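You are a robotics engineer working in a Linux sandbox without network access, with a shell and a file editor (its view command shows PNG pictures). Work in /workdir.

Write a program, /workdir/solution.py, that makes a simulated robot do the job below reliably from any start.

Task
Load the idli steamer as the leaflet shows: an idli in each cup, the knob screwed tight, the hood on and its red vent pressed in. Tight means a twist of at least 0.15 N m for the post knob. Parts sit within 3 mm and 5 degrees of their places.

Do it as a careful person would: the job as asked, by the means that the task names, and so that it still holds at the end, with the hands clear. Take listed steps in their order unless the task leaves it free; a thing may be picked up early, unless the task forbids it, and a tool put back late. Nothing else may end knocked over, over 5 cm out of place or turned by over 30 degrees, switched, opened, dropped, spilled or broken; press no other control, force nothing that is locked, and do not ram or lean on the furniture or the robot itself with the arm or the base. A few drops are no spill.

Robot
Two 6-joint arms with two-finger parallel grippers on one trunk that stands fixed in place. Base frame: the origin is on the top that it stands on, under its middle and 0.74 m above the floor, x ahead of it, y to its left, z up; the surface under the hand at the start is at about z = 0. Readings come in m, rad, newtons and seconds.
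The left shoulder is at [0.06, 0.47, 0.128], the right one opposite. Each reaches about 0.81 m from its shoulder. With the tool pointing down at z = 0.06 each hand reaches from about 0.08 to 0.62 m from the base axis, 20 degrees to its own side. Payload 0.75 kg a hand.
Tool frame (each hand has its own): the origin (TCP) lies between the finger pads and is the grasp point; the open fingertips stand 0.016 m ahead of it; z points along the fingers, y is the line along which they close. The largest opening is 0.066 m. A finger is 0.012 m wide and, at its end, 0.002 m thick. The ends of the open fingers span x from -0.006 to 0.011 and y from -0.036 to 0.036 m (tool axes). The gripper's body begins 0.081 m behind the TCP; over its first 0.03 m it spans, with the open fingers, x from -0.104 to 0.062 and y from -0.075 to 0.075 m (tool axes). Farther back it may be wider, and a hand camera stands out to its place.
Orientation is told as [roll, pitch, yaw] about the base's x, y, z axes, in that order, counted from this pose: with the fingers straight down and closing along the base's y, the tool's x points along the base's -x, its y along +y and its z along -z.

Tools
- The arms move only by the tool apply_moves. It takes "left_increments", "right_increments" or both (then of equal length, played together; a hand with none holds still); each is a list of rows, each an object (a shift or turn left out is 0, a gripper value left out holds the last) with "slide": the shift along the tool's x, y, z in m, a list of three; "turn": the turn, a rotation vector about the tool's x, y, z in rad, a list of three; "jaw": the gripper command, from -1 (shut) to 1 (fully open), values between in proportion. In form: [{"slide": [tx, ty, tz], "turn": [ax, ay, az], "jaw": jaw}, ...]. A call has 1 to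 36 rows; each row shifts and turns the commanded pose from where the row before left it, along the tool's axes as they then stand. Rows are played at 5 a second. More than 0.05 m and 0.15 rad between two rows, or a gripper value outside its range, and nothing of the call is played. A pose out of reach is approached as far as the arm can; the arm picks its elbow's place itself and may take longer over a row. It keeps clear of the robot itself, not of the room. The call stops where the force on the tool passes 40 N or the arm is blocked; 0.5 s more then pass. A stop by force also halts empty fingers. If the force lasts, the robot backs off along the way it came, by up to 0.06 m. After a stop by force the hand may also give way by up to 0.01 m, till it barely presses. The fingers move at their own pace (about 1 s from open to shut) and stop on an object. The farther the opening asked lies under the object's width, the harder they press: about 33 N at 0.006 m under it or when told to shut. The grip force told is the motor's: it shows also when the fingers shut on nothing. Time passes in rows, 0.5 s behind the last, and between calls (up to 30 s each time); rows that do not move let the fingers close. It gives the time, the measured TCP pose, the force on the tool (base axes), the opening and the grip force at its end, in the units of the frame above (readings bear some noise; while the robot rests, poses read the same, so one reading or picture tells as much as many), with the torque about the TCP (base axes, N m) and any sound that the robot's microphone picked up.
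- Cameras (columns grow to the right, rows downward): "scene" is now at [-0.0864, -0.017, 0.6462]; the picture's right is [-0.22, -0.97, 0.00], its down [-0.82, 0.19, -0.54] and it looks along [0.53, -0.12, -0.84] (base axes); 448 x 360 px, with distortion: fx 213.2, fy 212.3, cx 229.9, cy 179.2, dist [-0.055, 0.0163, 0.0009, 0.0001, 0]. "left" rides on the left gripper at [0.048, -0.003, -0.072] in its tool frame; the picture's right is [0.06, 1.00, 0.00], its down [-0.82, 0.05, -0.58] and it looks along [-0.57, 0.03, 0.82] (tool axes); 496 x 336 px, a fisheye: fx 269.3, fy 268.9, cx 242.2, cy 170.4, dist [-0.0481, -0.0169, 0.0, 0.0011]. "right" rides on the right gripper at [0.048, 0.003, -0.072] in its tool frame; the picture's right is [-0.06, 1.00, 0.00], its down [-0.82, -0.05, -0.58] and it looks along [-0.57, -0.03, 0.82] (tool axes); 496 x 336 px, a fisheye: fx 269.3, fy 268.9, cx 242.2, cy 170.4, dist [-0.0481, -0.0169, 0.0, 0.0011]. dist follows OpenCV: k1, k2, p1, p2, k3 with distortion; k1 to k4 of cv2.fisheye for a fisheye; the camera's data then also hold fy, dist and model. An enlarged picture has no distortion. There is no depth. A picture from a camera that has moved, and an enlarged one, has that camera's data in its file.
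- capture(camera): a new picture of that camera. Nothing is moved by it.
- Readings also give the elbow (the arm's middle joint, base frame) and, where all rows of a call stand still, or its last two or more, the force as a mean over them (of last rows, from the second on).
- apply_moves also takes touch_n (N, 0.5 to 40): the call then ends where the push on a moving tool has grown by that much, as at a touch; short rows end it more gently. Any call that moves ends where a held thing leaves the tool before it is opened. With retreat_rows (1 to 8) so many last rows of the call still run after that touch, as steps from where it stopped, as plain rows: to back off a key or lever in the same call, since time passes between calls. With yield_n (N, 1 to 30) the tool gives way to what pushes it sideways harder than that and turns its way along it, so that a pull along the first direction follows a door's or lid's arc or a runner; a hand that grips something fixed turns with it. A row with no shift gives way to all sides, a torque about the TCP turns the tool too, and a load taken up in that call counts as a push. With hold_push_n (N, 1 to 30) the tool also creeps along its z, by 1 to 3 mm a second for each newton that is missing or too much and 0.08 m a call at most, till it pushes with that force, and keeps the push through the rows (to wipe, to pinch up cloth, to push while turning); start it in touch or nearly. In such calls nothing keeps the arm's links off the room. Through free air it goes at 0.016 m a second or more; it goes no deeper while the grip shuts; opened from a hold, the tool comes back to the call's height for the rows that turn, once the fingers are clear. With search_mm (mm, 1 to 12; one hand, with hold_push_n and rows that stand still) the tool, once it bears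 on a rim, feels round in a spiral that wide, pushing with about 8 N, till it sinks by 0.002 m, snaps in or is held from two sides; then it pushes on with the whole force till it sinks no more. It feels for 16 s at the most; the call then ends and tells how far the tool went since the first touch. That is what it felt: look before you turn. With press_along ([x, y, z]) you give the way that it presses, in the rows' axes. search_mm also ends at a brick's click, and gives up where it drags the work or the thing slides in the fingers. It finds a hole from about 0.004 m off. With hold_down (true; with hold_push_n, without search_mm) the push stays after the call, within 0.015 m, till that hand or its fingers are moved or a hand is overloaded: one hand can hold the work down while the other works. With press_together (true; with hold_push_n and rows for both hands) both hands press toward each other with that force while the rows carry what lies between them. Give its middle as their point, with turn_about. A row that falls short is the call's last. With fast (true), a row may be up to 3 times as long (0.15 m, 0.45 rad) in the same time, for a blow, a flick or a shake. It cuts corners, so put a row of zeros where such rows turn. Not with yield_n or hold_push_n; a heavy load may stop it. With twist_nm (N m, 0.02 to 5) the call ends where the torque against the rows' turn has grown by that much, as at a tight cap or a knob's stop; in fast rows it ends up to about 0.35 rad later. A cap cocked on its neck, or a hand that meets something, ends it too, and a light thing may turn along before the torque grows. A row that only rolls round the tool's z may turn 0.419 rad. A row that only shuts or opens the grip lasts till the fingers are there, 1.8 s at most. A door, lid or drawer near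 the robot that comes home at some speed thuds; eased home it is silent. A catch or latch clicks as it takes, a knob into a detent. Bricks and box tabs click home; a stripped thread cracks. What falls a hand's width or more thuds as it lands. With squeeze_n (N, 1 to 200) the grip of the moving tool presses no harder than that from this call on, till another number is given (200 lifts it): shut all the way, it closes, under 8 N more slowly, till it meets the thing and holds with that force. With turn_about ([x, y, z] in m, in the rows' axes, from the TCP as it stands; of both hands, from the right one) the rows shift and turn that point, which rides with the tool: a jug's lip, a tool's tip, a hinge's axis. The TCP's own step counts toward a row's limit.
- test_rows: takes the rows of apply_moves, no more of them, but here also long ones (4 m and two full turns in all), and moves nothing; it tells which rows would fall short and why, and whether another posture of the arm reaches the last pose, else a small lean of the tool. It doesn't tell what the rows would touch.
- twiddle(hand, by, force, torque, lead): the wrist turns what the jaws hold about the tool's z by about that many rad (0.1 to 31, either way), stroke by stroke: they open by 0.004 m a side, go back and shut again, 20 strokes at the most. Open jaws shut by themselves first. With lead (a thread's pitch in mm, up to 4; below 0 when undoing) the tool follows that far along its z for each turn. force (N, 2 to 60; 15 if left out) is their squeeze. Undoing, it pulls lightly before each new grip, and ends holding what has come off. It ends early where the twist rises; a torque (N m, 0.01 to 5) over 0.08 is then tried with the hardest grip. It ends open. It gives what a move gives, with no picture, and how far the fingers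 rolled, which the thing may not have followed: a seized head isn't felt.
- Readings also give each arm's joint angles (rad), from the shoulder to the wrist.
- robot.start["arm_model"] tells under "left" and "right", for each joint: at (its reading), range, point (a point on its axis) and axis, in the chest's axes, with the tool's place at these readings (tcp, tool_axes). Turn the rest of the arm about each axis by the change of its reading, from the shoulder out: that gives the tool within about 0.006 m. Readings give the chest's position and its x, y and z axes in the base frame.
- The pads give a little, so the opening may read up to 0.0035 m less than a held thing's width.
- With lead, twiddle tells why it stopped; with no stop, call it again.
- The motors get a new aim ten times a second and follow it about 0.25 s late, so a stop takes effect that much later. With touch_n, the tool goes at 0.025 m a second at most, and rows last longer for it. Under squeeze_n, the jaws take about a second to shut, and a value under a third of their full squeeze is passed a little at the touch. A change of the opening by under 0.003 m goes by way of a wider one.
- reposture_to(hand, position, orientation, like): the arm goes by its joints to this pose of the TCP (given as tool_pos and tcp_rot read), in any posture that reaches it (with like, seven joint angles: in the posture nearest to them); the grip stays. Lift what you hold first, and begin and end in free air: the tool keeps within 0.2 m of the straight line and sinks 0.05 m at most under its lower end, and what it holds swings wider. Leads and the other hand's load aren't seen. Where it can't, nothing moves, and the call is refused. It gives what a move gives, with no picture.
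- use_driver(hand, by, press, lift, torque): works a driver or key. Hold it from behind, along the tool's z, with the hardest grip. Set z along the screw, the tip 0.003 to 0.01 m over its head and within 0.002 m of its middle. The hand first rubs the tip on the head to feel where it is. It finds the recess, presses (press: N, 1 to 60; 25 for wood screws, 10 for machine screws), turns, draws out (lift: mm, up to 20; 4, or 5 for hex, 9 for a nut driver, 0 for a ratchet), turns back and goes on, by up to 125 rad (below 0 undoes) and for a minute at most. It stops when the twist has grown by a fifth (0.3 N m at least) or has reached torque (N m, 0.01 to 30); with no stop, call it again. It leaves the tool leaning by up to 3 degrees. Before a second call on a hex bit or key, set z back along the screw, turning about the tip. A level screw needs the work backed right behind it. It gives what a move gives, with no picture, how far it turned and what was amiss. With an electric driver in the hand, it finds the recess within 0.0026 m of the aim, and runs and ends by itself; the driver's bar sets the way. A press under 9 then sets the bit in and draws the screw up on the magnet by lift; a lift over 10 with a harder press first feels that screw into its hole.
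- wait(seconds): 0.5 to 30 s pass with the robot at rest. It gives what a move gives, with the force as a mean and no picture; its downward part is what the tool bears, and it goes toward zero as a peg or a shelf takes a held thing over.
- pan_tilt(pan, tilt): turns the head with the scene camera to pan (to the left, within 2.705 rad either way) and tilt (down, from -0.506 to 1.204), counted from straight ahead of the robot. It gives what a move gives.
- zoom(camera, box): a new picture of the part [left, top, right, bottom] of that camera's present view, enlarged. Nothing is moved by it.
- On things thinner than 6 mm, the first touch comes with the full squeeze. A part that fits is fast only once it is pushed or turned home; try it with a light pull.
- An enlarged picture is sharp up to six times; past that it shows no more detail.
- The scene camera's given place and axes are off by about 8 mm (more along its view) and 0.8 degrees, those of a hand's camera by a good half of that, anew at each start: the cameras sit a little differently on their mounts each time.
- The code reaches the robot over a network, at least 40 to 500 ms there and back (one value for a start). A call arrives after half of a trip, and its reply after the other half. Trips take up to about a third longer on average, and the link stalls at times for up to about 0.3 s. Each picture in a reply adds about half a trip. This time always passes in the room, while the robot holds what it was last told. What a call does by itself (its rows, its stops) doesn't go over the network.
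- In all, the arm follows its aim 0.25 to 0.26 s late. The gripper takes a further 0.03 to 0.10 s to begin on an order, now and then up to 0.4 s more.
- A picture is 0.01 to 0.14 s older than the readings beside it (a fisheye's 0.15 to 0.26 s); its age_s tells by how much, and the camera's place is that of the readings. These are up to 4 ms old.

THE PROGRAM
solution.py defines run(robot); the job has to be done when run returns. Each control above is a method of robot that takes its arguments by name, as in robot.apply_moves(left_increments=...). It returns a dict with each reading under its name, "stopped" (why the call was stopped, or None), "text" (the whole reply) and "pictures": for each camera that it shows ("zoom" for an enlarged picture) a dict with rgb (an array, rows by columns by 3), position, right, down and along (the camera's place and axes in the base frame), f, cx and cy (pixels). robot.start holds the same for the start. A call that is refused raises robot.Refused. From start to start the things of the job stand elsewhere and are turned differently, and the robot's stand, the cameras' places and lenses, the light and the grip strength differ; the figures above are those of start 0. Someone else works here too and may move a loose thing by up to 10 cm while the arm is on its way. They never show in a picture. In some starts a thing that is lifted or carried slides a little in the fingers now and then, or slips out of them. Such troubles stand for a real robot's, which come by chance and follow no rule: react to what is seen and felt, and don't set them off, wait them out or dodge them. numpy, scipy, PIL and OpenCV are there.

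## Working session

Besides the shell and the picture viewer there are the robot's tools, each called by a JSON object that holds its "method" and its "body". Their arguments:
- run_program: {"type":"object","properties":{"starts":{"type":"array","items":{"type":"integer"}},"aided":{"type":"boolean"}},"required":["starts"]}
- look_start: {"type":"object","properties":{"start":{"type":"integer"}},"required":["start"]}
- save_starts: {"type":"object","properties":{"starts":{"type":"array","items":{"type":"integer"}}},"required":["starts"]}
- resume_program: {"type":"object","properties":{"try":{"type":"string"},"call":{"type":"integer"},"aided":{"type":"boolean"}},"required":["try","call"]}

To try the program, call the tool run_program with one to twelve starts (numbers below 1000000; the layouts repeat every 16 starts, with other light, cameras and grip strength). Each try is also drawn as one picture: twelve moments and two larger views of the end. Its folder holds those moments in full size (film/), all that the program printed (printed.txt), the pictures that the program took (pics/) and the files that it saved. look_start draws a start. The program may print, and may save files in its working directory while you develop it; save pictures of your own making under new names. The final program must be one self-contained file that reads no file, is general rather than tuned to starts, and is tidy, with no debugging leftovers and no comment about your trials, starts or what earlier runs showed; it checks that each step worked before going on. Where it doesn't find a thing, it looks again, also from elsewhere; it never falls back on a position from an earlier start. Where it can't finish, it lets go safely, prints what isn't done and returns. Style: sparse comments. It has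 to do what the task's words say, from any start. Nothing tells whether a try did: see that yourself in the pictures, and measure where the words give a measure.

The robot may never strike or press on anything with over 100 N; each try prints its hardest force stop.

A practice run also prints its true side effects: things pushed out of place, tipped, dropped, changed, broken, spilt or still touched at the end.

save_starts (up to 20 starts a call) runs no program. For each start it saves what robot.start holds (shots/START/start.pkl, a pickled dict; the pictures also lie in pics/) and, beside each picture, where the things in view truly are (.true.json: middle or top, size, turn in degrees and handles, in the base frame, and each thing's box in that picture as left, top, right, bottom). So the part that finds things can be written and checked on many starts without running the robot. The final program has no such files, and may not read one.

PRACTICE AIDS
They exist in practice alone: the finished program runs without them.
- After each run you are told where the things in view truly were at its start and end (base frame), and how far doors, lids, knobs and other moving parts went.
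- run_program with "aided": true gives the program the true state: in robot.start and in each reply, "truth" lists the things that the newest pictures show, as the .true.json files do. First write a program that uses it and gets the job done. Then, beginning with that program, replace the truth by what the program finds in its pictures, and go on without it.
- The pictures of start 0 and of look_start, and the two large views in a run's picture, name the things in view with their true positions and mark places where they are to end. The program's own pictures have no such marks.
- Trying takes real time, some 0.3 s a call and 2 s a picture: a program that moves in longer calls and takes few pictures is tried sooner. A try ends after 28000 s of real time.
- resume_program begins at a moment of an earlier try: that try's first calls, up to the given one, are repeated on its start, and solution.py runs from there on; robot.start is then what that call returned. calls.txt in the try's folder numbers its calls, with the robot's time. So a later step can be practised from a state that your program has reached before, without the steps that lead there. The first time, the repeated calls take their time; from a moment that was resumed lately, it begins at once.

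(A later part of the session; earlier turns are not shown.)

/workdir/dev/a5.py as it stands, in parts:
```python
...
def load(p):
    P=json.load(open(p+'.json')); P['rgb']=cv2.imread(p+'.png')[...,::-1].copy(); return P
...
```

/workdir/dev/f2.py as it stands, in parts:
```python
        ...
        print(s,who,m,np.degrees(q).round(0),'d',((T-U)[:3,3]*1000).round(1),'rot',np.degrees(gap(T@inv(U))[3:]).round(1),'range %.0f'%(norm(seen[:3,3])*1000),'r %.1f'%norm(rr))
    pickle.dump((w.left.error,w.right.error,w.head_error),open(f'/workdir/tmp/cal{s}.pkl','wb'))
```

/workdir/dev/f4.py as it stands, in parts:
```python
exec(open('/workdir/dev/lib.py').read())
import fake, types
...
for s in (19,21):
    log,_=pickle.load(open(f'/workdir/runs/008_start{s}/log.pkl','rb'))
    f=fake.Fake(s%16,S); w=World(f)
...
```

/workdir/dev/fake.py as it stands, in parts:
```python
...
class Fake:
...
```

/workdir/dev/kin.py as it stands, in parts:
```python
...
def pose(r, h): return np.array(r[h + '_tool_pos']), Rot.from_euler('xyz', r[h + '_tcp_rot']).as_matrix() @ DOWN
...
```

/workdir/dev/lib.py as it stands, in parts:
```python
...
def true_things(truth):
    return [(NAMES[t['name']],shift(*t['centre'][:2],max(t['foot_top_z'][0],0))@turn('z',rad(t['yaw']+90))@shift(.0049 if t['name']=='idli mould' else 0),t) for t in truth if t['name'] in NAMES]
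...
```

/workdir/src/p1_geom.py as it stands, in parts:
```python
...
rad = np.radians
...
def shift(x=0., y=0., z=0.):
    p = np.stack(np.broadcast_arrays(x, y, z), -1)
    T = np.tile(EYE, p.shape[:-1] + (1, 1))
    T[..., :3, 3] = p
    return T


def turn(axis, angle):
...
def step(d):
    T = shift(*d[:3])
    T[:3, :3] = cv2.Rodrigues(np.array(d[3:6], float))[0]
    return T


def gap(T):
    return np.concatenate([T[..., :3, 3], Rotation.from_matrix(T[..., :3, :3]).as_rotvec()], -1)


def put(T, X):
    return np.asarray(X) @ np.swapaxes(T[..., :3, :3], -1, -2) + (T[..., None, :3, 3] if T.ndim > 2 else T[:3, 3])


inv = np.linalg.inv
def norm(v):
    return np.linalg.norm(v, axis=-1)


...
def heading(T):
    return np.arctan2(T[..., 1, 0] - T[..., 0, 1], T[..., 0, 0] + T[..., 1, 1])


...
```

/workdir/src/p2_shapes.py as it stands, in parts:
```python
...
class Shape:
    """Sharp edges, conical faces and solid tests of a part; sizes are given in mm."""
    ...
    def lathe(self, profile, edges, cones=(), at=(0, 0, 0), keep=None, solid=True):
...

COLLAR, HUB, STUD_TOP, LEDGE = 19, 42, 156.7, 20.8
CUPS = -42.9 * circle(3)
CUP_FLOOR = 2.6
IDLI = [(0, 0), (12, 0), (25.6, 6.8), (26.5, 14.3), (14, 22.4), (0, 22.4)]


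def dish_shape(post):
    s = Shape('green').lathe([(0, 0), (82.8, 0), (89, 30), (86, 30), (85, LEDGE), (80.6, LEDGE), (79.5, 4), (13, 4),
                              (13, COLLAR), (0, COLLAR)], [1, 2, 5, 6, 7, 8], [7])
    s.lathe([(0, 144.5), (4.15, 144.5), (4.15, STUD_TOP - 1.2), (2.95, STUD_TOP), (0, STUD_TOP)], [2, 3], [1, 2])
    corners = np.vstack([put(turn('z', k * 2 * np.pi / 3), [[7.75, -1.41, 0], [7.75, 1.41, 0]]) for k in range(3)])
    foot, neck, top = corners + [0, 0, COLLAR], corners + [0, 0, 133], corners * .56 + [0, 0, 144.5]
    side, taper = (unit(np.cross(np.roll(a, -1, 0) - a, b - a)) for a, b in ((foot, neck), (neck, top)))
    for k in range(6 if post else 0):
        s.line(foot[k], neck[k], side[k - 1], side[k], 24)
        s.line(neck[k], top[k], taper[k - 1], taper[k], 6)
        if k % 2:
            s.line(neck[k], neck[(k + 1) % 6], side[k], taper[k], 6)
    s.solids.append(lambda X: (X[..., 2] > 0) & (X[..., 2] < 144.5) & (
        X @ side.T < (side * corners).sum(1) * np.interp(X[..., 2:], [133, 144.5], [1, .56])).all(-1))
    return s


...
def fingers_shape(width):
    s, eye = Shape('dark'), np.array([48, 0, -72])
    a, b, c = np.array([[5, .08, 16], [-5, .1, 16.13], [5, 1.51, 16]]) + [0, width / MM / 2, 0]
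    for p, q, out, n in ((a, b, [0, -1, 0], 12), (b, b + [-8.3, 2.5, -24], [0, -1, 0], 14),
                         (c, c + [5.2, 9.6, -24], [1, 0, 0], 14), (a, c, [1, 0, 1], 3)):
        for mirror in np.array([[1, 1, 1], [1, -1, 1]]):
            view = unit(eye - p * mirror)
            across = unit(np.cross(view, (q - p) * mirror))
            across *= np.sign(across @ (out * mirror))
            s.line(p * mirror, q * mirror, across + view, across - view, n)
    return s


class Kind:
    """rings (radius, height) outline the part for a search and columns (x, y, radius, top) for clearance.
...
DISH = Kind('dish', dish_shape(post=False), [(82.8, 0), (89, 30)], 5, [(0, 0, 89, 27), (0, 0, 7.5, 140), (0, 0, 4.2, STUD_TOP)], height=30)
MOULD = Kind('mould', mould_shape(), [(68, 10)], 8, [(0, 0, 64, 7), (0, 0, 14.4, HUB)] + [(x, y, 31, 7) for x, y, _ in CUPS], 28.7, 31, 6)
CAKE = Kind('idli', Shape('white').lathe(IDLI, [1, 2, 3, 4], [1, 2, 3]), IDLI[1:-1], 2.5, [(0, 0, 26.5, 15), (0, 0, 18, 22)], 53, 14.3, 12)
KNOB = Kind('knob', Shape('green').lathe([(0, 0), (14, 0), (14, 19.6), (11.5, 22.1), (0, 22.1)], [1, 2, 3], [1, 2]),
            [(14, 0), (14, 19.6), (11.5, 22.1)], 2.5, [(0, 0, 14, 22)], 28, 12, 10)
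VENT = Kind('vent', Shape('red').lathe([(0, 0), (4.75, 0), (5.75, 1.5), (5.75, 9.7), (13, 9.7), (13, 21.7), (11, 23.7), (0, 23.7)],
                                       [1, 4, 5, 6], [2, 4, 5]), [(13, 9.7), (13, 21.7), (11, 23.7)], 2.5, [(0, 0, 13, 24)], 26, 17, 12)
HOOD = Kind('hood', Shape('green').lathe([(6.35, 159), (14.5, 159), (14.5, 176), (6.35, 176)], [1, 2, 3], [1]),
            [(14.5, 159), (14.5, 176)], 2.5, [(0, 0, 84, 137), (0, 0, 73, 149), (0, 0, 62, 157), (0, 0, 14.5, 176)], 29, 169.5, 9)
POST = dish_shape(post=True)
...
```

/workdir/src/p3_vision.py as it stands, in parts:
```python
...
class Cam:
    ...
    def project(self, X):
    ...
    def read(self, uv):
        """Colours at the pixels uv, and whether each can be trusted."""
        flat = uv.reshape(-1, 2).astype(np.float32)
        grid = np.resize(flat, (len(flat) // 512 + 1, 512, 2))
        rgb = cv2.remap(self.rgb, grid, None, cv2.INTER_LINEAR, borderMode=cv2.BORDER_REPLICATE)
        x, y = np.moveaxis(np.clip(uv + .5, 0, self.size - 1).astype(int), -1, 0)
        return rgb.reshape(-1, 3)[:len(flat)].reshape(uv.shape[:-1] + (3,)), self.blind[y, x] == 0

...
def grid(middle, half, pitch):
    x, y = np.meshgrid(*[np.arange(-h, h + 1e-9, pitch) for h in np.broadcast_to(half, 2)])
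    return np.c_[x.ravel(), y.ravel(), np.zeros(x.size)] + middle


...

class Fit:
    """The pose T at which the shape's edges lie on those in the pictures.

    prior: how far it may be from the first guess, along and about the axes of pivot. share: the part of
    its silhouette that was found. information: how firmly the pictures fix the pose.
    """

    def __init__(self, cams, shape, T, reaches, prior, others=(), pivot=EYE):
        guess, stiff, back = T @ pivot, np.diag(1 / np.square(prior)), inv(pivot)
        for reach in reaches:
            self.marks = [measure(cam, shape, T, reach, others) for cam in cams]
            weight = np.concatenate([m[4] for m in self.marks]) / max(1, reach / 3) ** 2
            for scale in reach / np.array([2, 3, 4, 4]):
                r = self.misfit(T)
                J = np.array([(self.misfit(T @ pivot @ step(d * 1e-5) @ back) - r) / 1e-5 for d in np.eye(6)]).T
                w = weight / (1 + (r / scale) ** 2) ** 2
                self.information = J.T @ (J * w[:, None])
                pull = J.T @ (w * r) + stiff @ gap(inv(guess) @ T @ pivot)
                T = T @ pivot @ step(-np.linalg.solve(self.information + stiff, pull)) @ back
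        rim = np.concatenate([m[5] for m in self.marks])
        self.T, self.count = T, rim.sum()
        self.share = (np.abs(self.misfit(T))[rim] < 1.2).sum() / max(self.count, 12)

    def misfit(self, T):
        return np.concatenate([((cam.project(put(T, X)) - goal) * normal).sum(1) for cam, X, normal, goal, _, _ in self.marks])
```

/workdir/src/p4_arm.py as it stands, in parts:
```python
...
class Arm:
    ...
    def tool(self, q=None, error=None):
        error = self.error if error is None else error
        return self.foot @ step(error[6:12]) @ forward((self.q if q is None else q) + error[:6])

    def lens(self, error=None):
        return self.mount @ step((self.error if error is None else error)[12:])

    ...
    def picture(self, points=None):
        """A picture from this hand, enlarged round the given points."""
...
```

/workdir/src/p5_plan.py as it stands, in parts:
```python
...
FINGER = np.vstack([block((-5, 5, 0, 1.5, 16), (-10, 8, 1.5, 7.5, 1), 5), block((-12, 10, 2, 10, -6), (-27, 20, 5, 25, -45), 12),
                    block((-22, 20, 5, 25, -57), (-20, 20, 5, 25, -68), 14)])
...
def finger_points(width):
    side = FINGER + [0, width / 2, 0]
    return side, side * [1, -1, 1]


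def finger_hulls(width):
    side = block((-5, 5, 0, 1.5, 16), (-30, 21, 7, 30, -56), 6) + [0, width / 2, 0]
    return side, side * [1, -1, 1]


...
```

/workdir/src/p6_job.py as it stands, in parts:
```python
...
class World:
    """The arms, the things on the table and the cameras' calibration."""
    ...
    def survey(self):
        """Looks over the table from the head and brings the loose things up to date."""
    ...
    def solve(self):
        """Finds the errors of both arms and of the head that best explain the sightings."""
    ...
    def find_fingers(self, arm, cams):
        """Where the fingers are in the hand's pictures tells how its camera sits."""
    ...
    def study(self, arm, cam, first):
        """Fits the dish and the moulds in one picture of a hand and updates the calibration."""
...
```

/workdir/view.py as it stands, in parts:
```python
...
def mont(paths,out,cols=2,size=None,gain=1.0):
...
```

View /workdir/tmp/v.png

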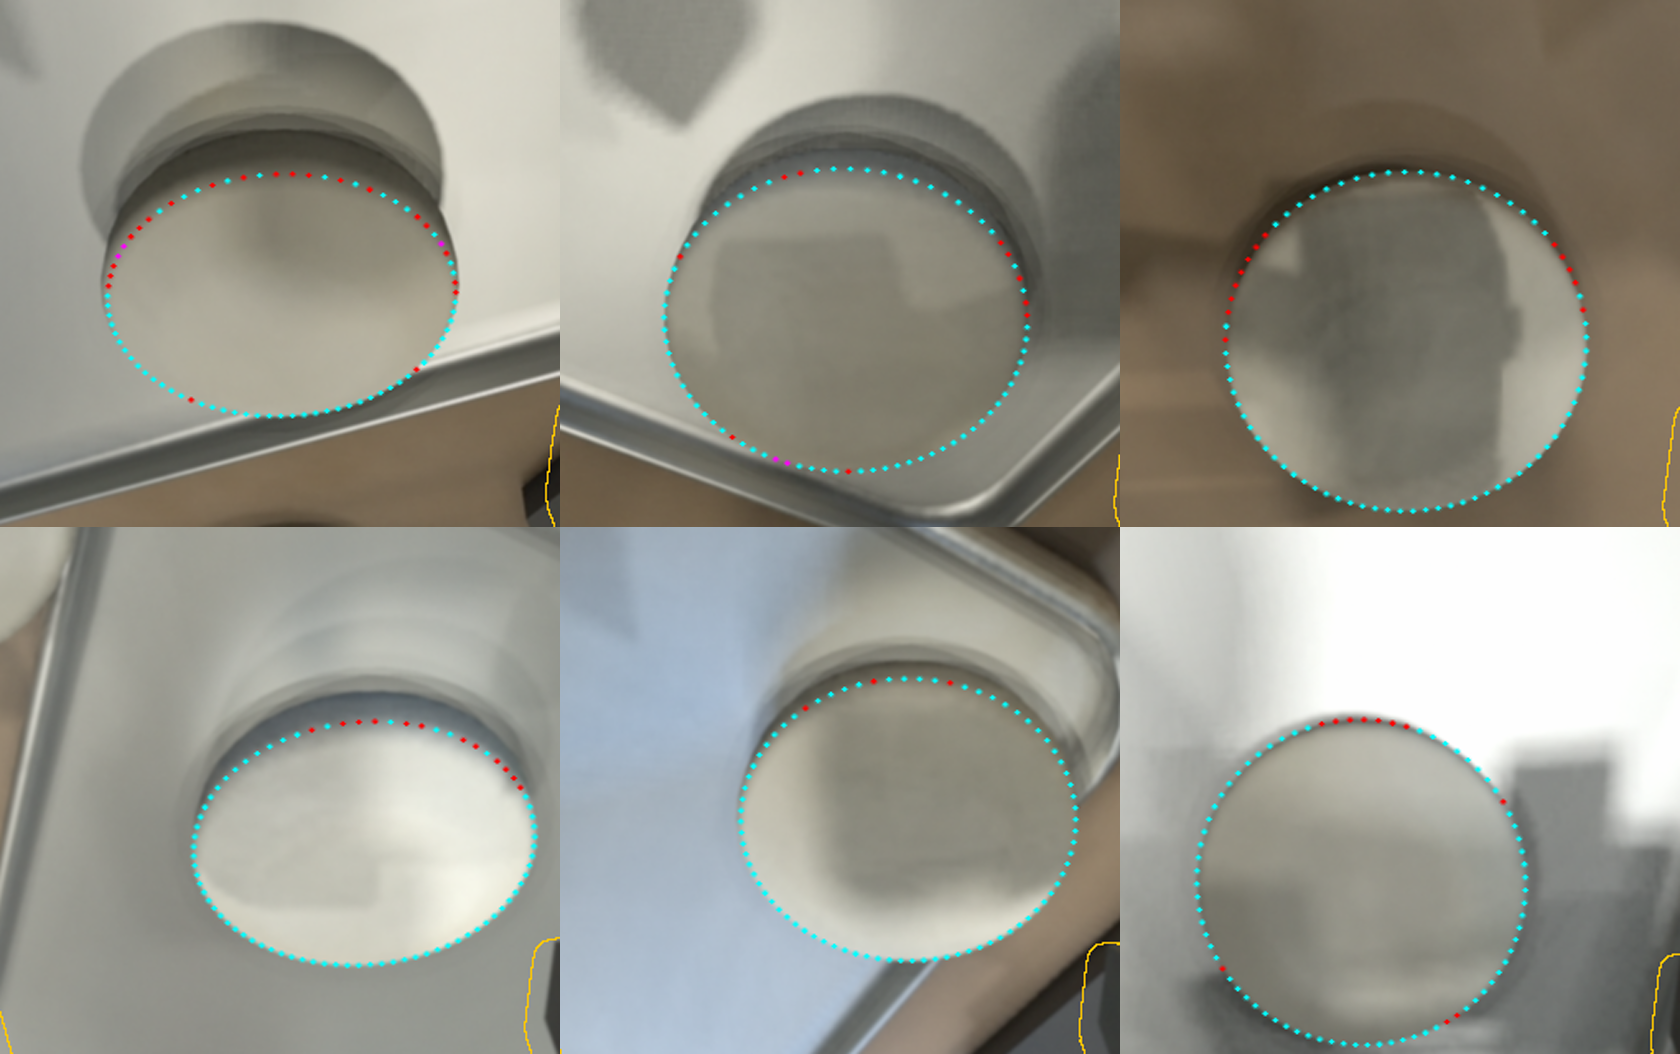

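```bash
cd /workdir && python3 - <<'EOF'
p='src/p2_shapes.py'; s=open(p).read()
s=s.replace("IDLI = [(0, 0), (12, 0), (25.6, 6.8), (26.5, 14.3), (14, 22.4), (0, 22.4)]\n","")
s=s.replace("""CAKE = Kind('idli', Shape('white').lathe(IDLI, [1, 2, 3, 4], [1, 2, 3]), IDLI[1:-1], 2.5, [(0, 0, 26.5, 15), (0, 0, 18, 22)], 53, 14.3, 12)""",
"""CAKE = Kind('idli', Shape('white').lathe([(0, 14.8), (26.5, 14.8), (12, 22.4), (0, 22.4)], [1, 2], [1]),
            [(14, 22), (26.5, 14.8)], 2.5, [(0, 0, 26.5, 15), (0, 0, 18, 22)], 53, 14.3, 12)""")
open(p,'w').write(s)
EOF
cat > dev/f5.py <<'EOF'
exec(open('/workdir/dev/lib.py').read())
import fake, types
S=types.SimpleNamespace(**globals())
D=[]
for s in (19,21):
    log,_=pickle.load(open(f'/workdir/runs/008_start{s}/log.pkl','rb'))
    f=fake.Fake(s%16,S); w=World(f); tiles=[e['P'] for e in log if e['tag']=='tile']*2
    f.capture=lambda camera: dict(pictures={'scene':log[0]['P']}); it=itertools.cycle(tiles[:4]); f.zoom=lambda camera,box: dict(pictures={'zoom':next(it)})
    for a in w.arms: a.mount=log[0]['mount'][a.side]
    w.park=lambda arm:None
    cam=w.survey(); allc={}
    for side in ('left','right'):
        arm=getattr(w,side); cams=allc[side]=[]
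        for e in log:
            if e['tag']=='cal' and e['side']==side:
                arm.q,arm.width=e['q'],e['width']; f.capture=lambda camera: dict(pictures={side:e['P']})
                c=arm.picture(); cams.append(c); c.q=arm.q
                first=min(w.marks,key=lambda t:norm(c.project(t.place+[0,0,.025])-[240,85])); w.study(arm,c,first)
    w.solve()
    for c in allc['right'][:4]:
        c.pose=w.right.tool(c.q)@w.right.lens(); ft=Fit([c],DISH.shape,w.one(DISH).T,[5,4,3,2,2],ANYWHERE); D.append((ft,w.one(DISH).T,c.pose))
    for arm in w.arms:
        import copy
        ft=w.find_fingers(arm,[copy.copy(c) for c in allc[arm.side]]); w.sightings.pop()
        print(s,arm.side,'fingers in tool',gap(ft.T)*1000,'mount err',arm.error[12:]*1000,'nominal+',(arm.mount[:3,3])*1000)
    th=true_things(log[0]['truth']); w.pad=0; w.survey()
    for k in (DISH,MOULD,HOOD,KNOB,VENT,CAKE):
        print(' ',k.name,' '.join(str((min((t.place-T[:3,3] for k2,T,_ in th if k2 is k),key=norm)[:2]*1000).round(0)) for t in w.all(k)))
# dish ring dims: per-picture pose free (weak prior on height), rings free
rings=sorted({(round(float(np.hypot(*x[:2]))*1000,1),round(float(x[2])*1000,1)) for ft,_,_ in D for x in ft.marks[0][1]})
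rings=[r for r in rings if sum(((np.abs(np.hypot(X[:,0],X[:,1])*1000-r[0])<.06)&(np.abs(X[:,2]*1000-r[1])<.06)).sum() for X in [ft.marks[0][1] for ft,_,_ in D])>40]
def res(x):
    out=[]; d=x[:2*len(rings)].reshape(-1,2)
    for (ft,T,_),p in zip(D,x[2*len(rings):].reshape(-1,6)):
        cam,X,n,goal,wt,rim=ft.marks[0]; X=X.copy(); R=np.hypot(X[:,0],X[:,1]); Z=X[:,2].copy()
        for r,dd in zip(rings,d):
            k=(np.abs(R*1000-r[0])<.06)&(np.abs(Z*1000-r[1])<.06); X[k,:2]*=1+dd[0]/r[0]; X[k,2]+=dd[1]/1000
        out.append(((cam.project(put(T@step(p/1000),X))-goal)*n).sum(1)*np.sqrt(wt)); out.append(p/[.7,.7,.5,3,3,1])
    return np.concatenate(out+[d.ravel()/2])
r=least_squares(res,np.zeros(2*len(rings)+6*len(D)),loss='soft_l1',f_scale=.4)
for a,d in zip(rings,r.x.reshape(-1,2)): print(a,d)
print(r.x[2*len(rings):].reshape(-1,6))
EOF
python3 dev/f5.py
```

```text
19 left fingers in tool [ 3.12 -0.26  1.23 -2.01  0.58  2.91] mount err [ 2.7  -1.97 -6.06  5.36  4.75  1.87] nominal+ [ 47.37  -3.27 -71.79]
19 right fingers in tool [ 3.23  0.2  -0.26 -0.31  0.82  2.18] mount err [ 3.77 -1.17  2.35  0.68 -1.11 -1.81] nominal+ [ 47.76   3.26 -71.27]
  dish [-2.  2.]
  mould [-2.  2.] [-3.  2.] [-3.  2.]
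  hood [-2.  3.]
  knob [-1.  3.]
  vent [-2.  2.]
  idli [ 3. -2.] [ 2. -2.] [ 2. -1.] [ 2. -1.] [ 1. -1.] [-1.  2.] [-2.  1.] [-1.  1.] [-2.  2.]
21 left fingers in tool [ 2.73  0.36 -0.21  1.32  3.    2.8 ] mount err [ 3.09  5.02 -1.08 -0.    8.07  4.4 ] nominal+ [ 47.7   -3.41 -71.43]
21 right fingers in tool [ 2.91  0.13 -0.33 -4.4   0.56  3.52] mount err [  2.93  -1.27  -9.08 -10.05  -1.3   -0.59] nominal+ [ 47.14   3.6  -70.96]
  dish [-2.  3.]
  mould [-2.  2.] [-1.  2.] [0. 2.]
  hood [-2.  2.]
  knob [-1.  2.]
  vent [-3.  3.]
  idli [-3.  6.] [-4.  4.] [1. 1.] [1. 1.] [-1.  2.] [1. 1.] [1. 2.] [0. 2.] [2. 0.]
(2.9, 156.7) [ 0.14 -0.12]
(3.0, 156.7) [ 0.14 -0.12]
(4.2, 155.5) [-0.13 -0.23]
(13.0, 4.0) [0.18 1.22]
(13.0, 19.0) [0.02 0.11]
(79.5, 4.0) [-0.38  1.2 ]
(80.6, 20.8) [-0.36  0.29]
(89.0, 30.0) [-0.25  0.12]
[[-0.18  0.34 -0.75 -1.28  2.22 -0.  ]
 [-0.15  0.02 -0.26 -0.18  1.56 -0.03]
 [-0.21  0.98  0.3  -1.16  1.45  0.01]
 [-0.01 -0.11 -0.2  -3.24 -2.52 -0.01]
 [ 0.04  0.28 -1.02 -3.7   2.32 -0.01]
 [ 0.62 -0.16 -0.5   0.1   3.74 -0.01]
 [ 0.09  0.28  0.15 -3.81  1.74  0.  ]
 [-0.45  0.01 -0.22 -3.13 -1.56 -0.05]]
```

```bash
cd /workdir && python3 - <<'EOF'
def sub(p,*pairs):
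    s=open(p).read()
    for a,b in pairs:
        assert s.count(a)==1,(p,a,s.count(a))
        s=s.replace(a,b)
    open(p,'w').write(s)
sub('src/p2_shapes.py',
 ("COLLAR, HUB, STUD_TOP, LEDGE = 19, 42, 156.7, 20.8","COLLAR, HUB, STUD_TOP, LEDGE = 19, 42, 156.6, 21"),
 ("(89, 30), (86, 30), (85, LEDGE), (80.6, LEDGE), (79.5, 4), (13, 4),","(88.8, 30), (86, 30), (85, LEDGE), (80.2, LEDGE), (79.1, 5.2), (13, 5.2),"),
 ("(4.15, 144.5), (4.15, STUD_TOP - 1.2), (2.95, STUD_TOP)","(4.05, 144.5), (4.05, STUD_TOP - 1.2), (3.05, STUD_TOP)"),
 ("np.array([[5, .08, 16], [-5, .1, 16.13], [5, 1.51, 16]])","np.array([[8, .08, 16], [-2, .1, 16.13], [8, 1.51, 16]])"),
)
sub('src/p5_plan.py',
 ("side = FINGER + [0, width / 2, 0]","side = FINGER + [.003, width / 2, 0]"),
 ("(-30, 21, 7, 30, -56), 6) + [0, width / 2, 0]","(-30, 21, 7, 30, -56), 6) + [.003, width / 2, 0]"))
sub('src/p3_vision.py',
 ("self.share = (np.abs(self.misfit(T))[rim] < 1.2).sum()","self.share = (np.abs(self.misfit(T))[rim] < .6 * reaches[-1]).sum()"),
 ("""class Fit:
""","""def narrowing(cam, place, doubt):
    \"\"\"Search widths in pixels for a pose that may be off by doubt.\"\"\"
    first = np.clip(doubt * cam.f[0] / norm(place - cam.pose[:3, 3]), 4, 40)
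    return np.geomspace(first, 2 if cam.f[0] < 400 else 3, 7).round().astype(int)


class Fit:
"""))
EOF
python3 dev/f2.py | grep "right 0"
cat > dev/f6.py <<'EOF'
# post yaw from the calibration pictures, and bare-table test
exec(open('/workdir/dev/lib.py').read())
import fake, types
S=types.SimpleNamespace(**globals()); ims=[]
for s in (19,21):
    log,_=pickle.load(open(f'/workdir/runs/008_start{s}/log.pkl','rb'))
    f=fake.Fake(s%16,S); w=World(f); tiles=[e['P'] for e in log if e['tag']=='tile']*2
    f.capture=lambda camera: dict(pictures={'scene':log[0]['P']}); it=itertools.cycle(tiles[:4]); f.zoom=lambda camera,box: dict(pictures={'zoom':next(it)})
    for a in w.arms: a.mount=log[0]['mount'][a.side]
    w.left.error,w.right.error,w.head_error=pickle.load(open(f'/workdir/tmp/cal{s}.pkl','rb'))
    w.park=lambda arm:None; w.pad=0
    head=w.survey(); D=w.one(DISH).T; arm=w.right; cams=[]
    print('true yaw',np.degrees([heading(T) for k,T,_ in true_things(log[0]['truth']) if k is DISH]))
    for e in [e for e in log if e['tag']=='cal' and e['side']=='right'][:4]:
        arm.q,arm.width=e['q'],e['width']; f.capture=lambda camera: dict(pictures={'right':e['P']})
        c=arm.picture(); ft=Fit([c],DISH.shape,shift(*D[:3,3]),[9,7,5,4,3,2,2],(.03,.03,.03,.08,.08,1e-3)); c.pose=inv(ft.T)@c.pose; cams.append(c)
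    t0=time.time()
    for y in range(0,120,15):
        ft=Fit(cams,POST,turn('z',rad(y)),[3,2,2],[1e-4]*3+[1e-3,1e-3,.3]); r=ft.misfit(ft.T)
        X=np.concatenate([m[1] for m in ft.marks]); k=(X[:,2]>.031)&(X[:,2]<.144)
        print(y,'%.1f share %.3f'%(np.degrees(heading(ft.T)),ft.share),'post %.3f'%np.exp(-(r[k]/.5)**2).mean(),'all %.3f'%np.exp(-(r/.5)**2).mean())
    print(time.time()-t0)
    P=grid([.27,-.13,0],(.36,.51),.002); rgb,seen=head.read(head.project(P)); n=len(np.unique(P[:,0]))
    L=np.log(rgb+4).reshape(-1,n,3); ch=np.diff(L,axis=-1); t=np.median(ch.reshape(-1,2)[norm(P-[.2,0,0])<.2],0)
    dc=cv2.blur(norm(ch-t).astype(np.float32),(3,3)); l=L.mean(-1); dl=np.abs(l-cv2.GaussianBlur(l,(0,0),3))
    ims+=[np.ascontiguousarray(x.swapaxes(0,1)[::-1,::-1]) for x in (rgb.reshape(-1,n,3)[...,::-1].clip(0,255).astype(np.uint8),np.dstack([dc*0,np.clip(dl/.12,0,1)**3*255,np.clip(dc/.1,0,1)**3*255]).astype(np.uint8))]
mont(ims,'/workdir/tmp/v.png',2,700)
EOF
python3 dev/f6.py
```

```text
19 right 0 [51. 18. 82. -1. 81.  1.] d [-0.2  0.5 -0.6] rot [-0.1  0.   1.9] range 221 r 1.7
19 right 0 [ 58.  14.  88. -10.  74.  70.] d [-0.2  0.1  0.2] rot [-0.1 -0.2 -2.2] range 216 r 1.4
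19 right 0 [ 70.  -7. 131. -49.  36.  80.] d [0.2 1.  0.3] rot [-0.1  0.1  0.5] range 211 r 2.3
19 right 0 [ 32.   2. 112.  32.  53. -74.] d [ 0.  -0.7  0.8] rot [-1.  -0.2  8.8] range 215 r 5.1
19 right 0 [ 84.  15. 100. -34.  44.  64.] d [ 1.1 -0.6 -0.3] rot [ 0.   0.1 -2.1] range 271 r 2.1
21 right 0 [45. 16. 84. -0. 80. -0.] d [-0.2  0.4 -0.6] rot [-0.2  0.1 -0.9] range 234 r 2.3
21 right 0 [ 52.  12.  91. -10.  73.  70.] d [-0.1 -0.1  0.8] rot [-0.1 -0.3  4.4] range 230 r 2.5
21 right 0 [ 64.  -8. 132. -51.  36.  82.] d [0.3 0.3 0.3] rot [-0.2  0.   1. ] range 222 r 2.0
21 right 0 [ 26.   0. 115.  33.  52. -76.] d [-0.5 -0.6  1.2] rot [-0.4 -0.3 -5.2] range 228 r 5.0
21 right 0 [ 80.  10. 107. -36.  43.  67.] d [ 3.8 -1.  -2. ] rot [-0.1  0.3  1. ] range 285 r 2.4
21 right 0 [60. 38. 48. 10. 94. 85.] d [ 0.6 -2.3 -2.8] rot [-0.  -0.1 -2.5] range 324 r 2.1
true yaw [-1.]
0 0.0 share 0.903 post 0.421 all 0.614
15 18.1 share 0.845 post 0.251 all 0.579
30 26.8 share 0.839 post 0.220 all 0.568
45 40.3 share 0.779 post 0.181 all 0.563
60 56.4 share 0.767 post 0.138 all 0.561
75 77.9 share 0.739 post 0.103 all 0.552
90 95.0 share 0.803 post 0.166 all 0.557
105 108.9 share 0.864 post 0.247 all 0.575
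0.9897017478942871
true yaw [0.]
0 -0.3 share 0.870 post 0.295 all 0.550
15 17.7 share 0.819 post 0.200 all 0.533
30 26.5 share 0.808 post 0.214 all 0.534
45 41.3 share 0.754 post 0.157 all 0.522
60 56.4 share 0.728 post 0.080 all 0.507
75 79.6 share 0.758 post 0.125 all 0.520
90 94.8 share 0.794 post 0.172 all 0.523
105 108.1 share 0.820 post 0.209 all 0.537
1.1663010120391846
```

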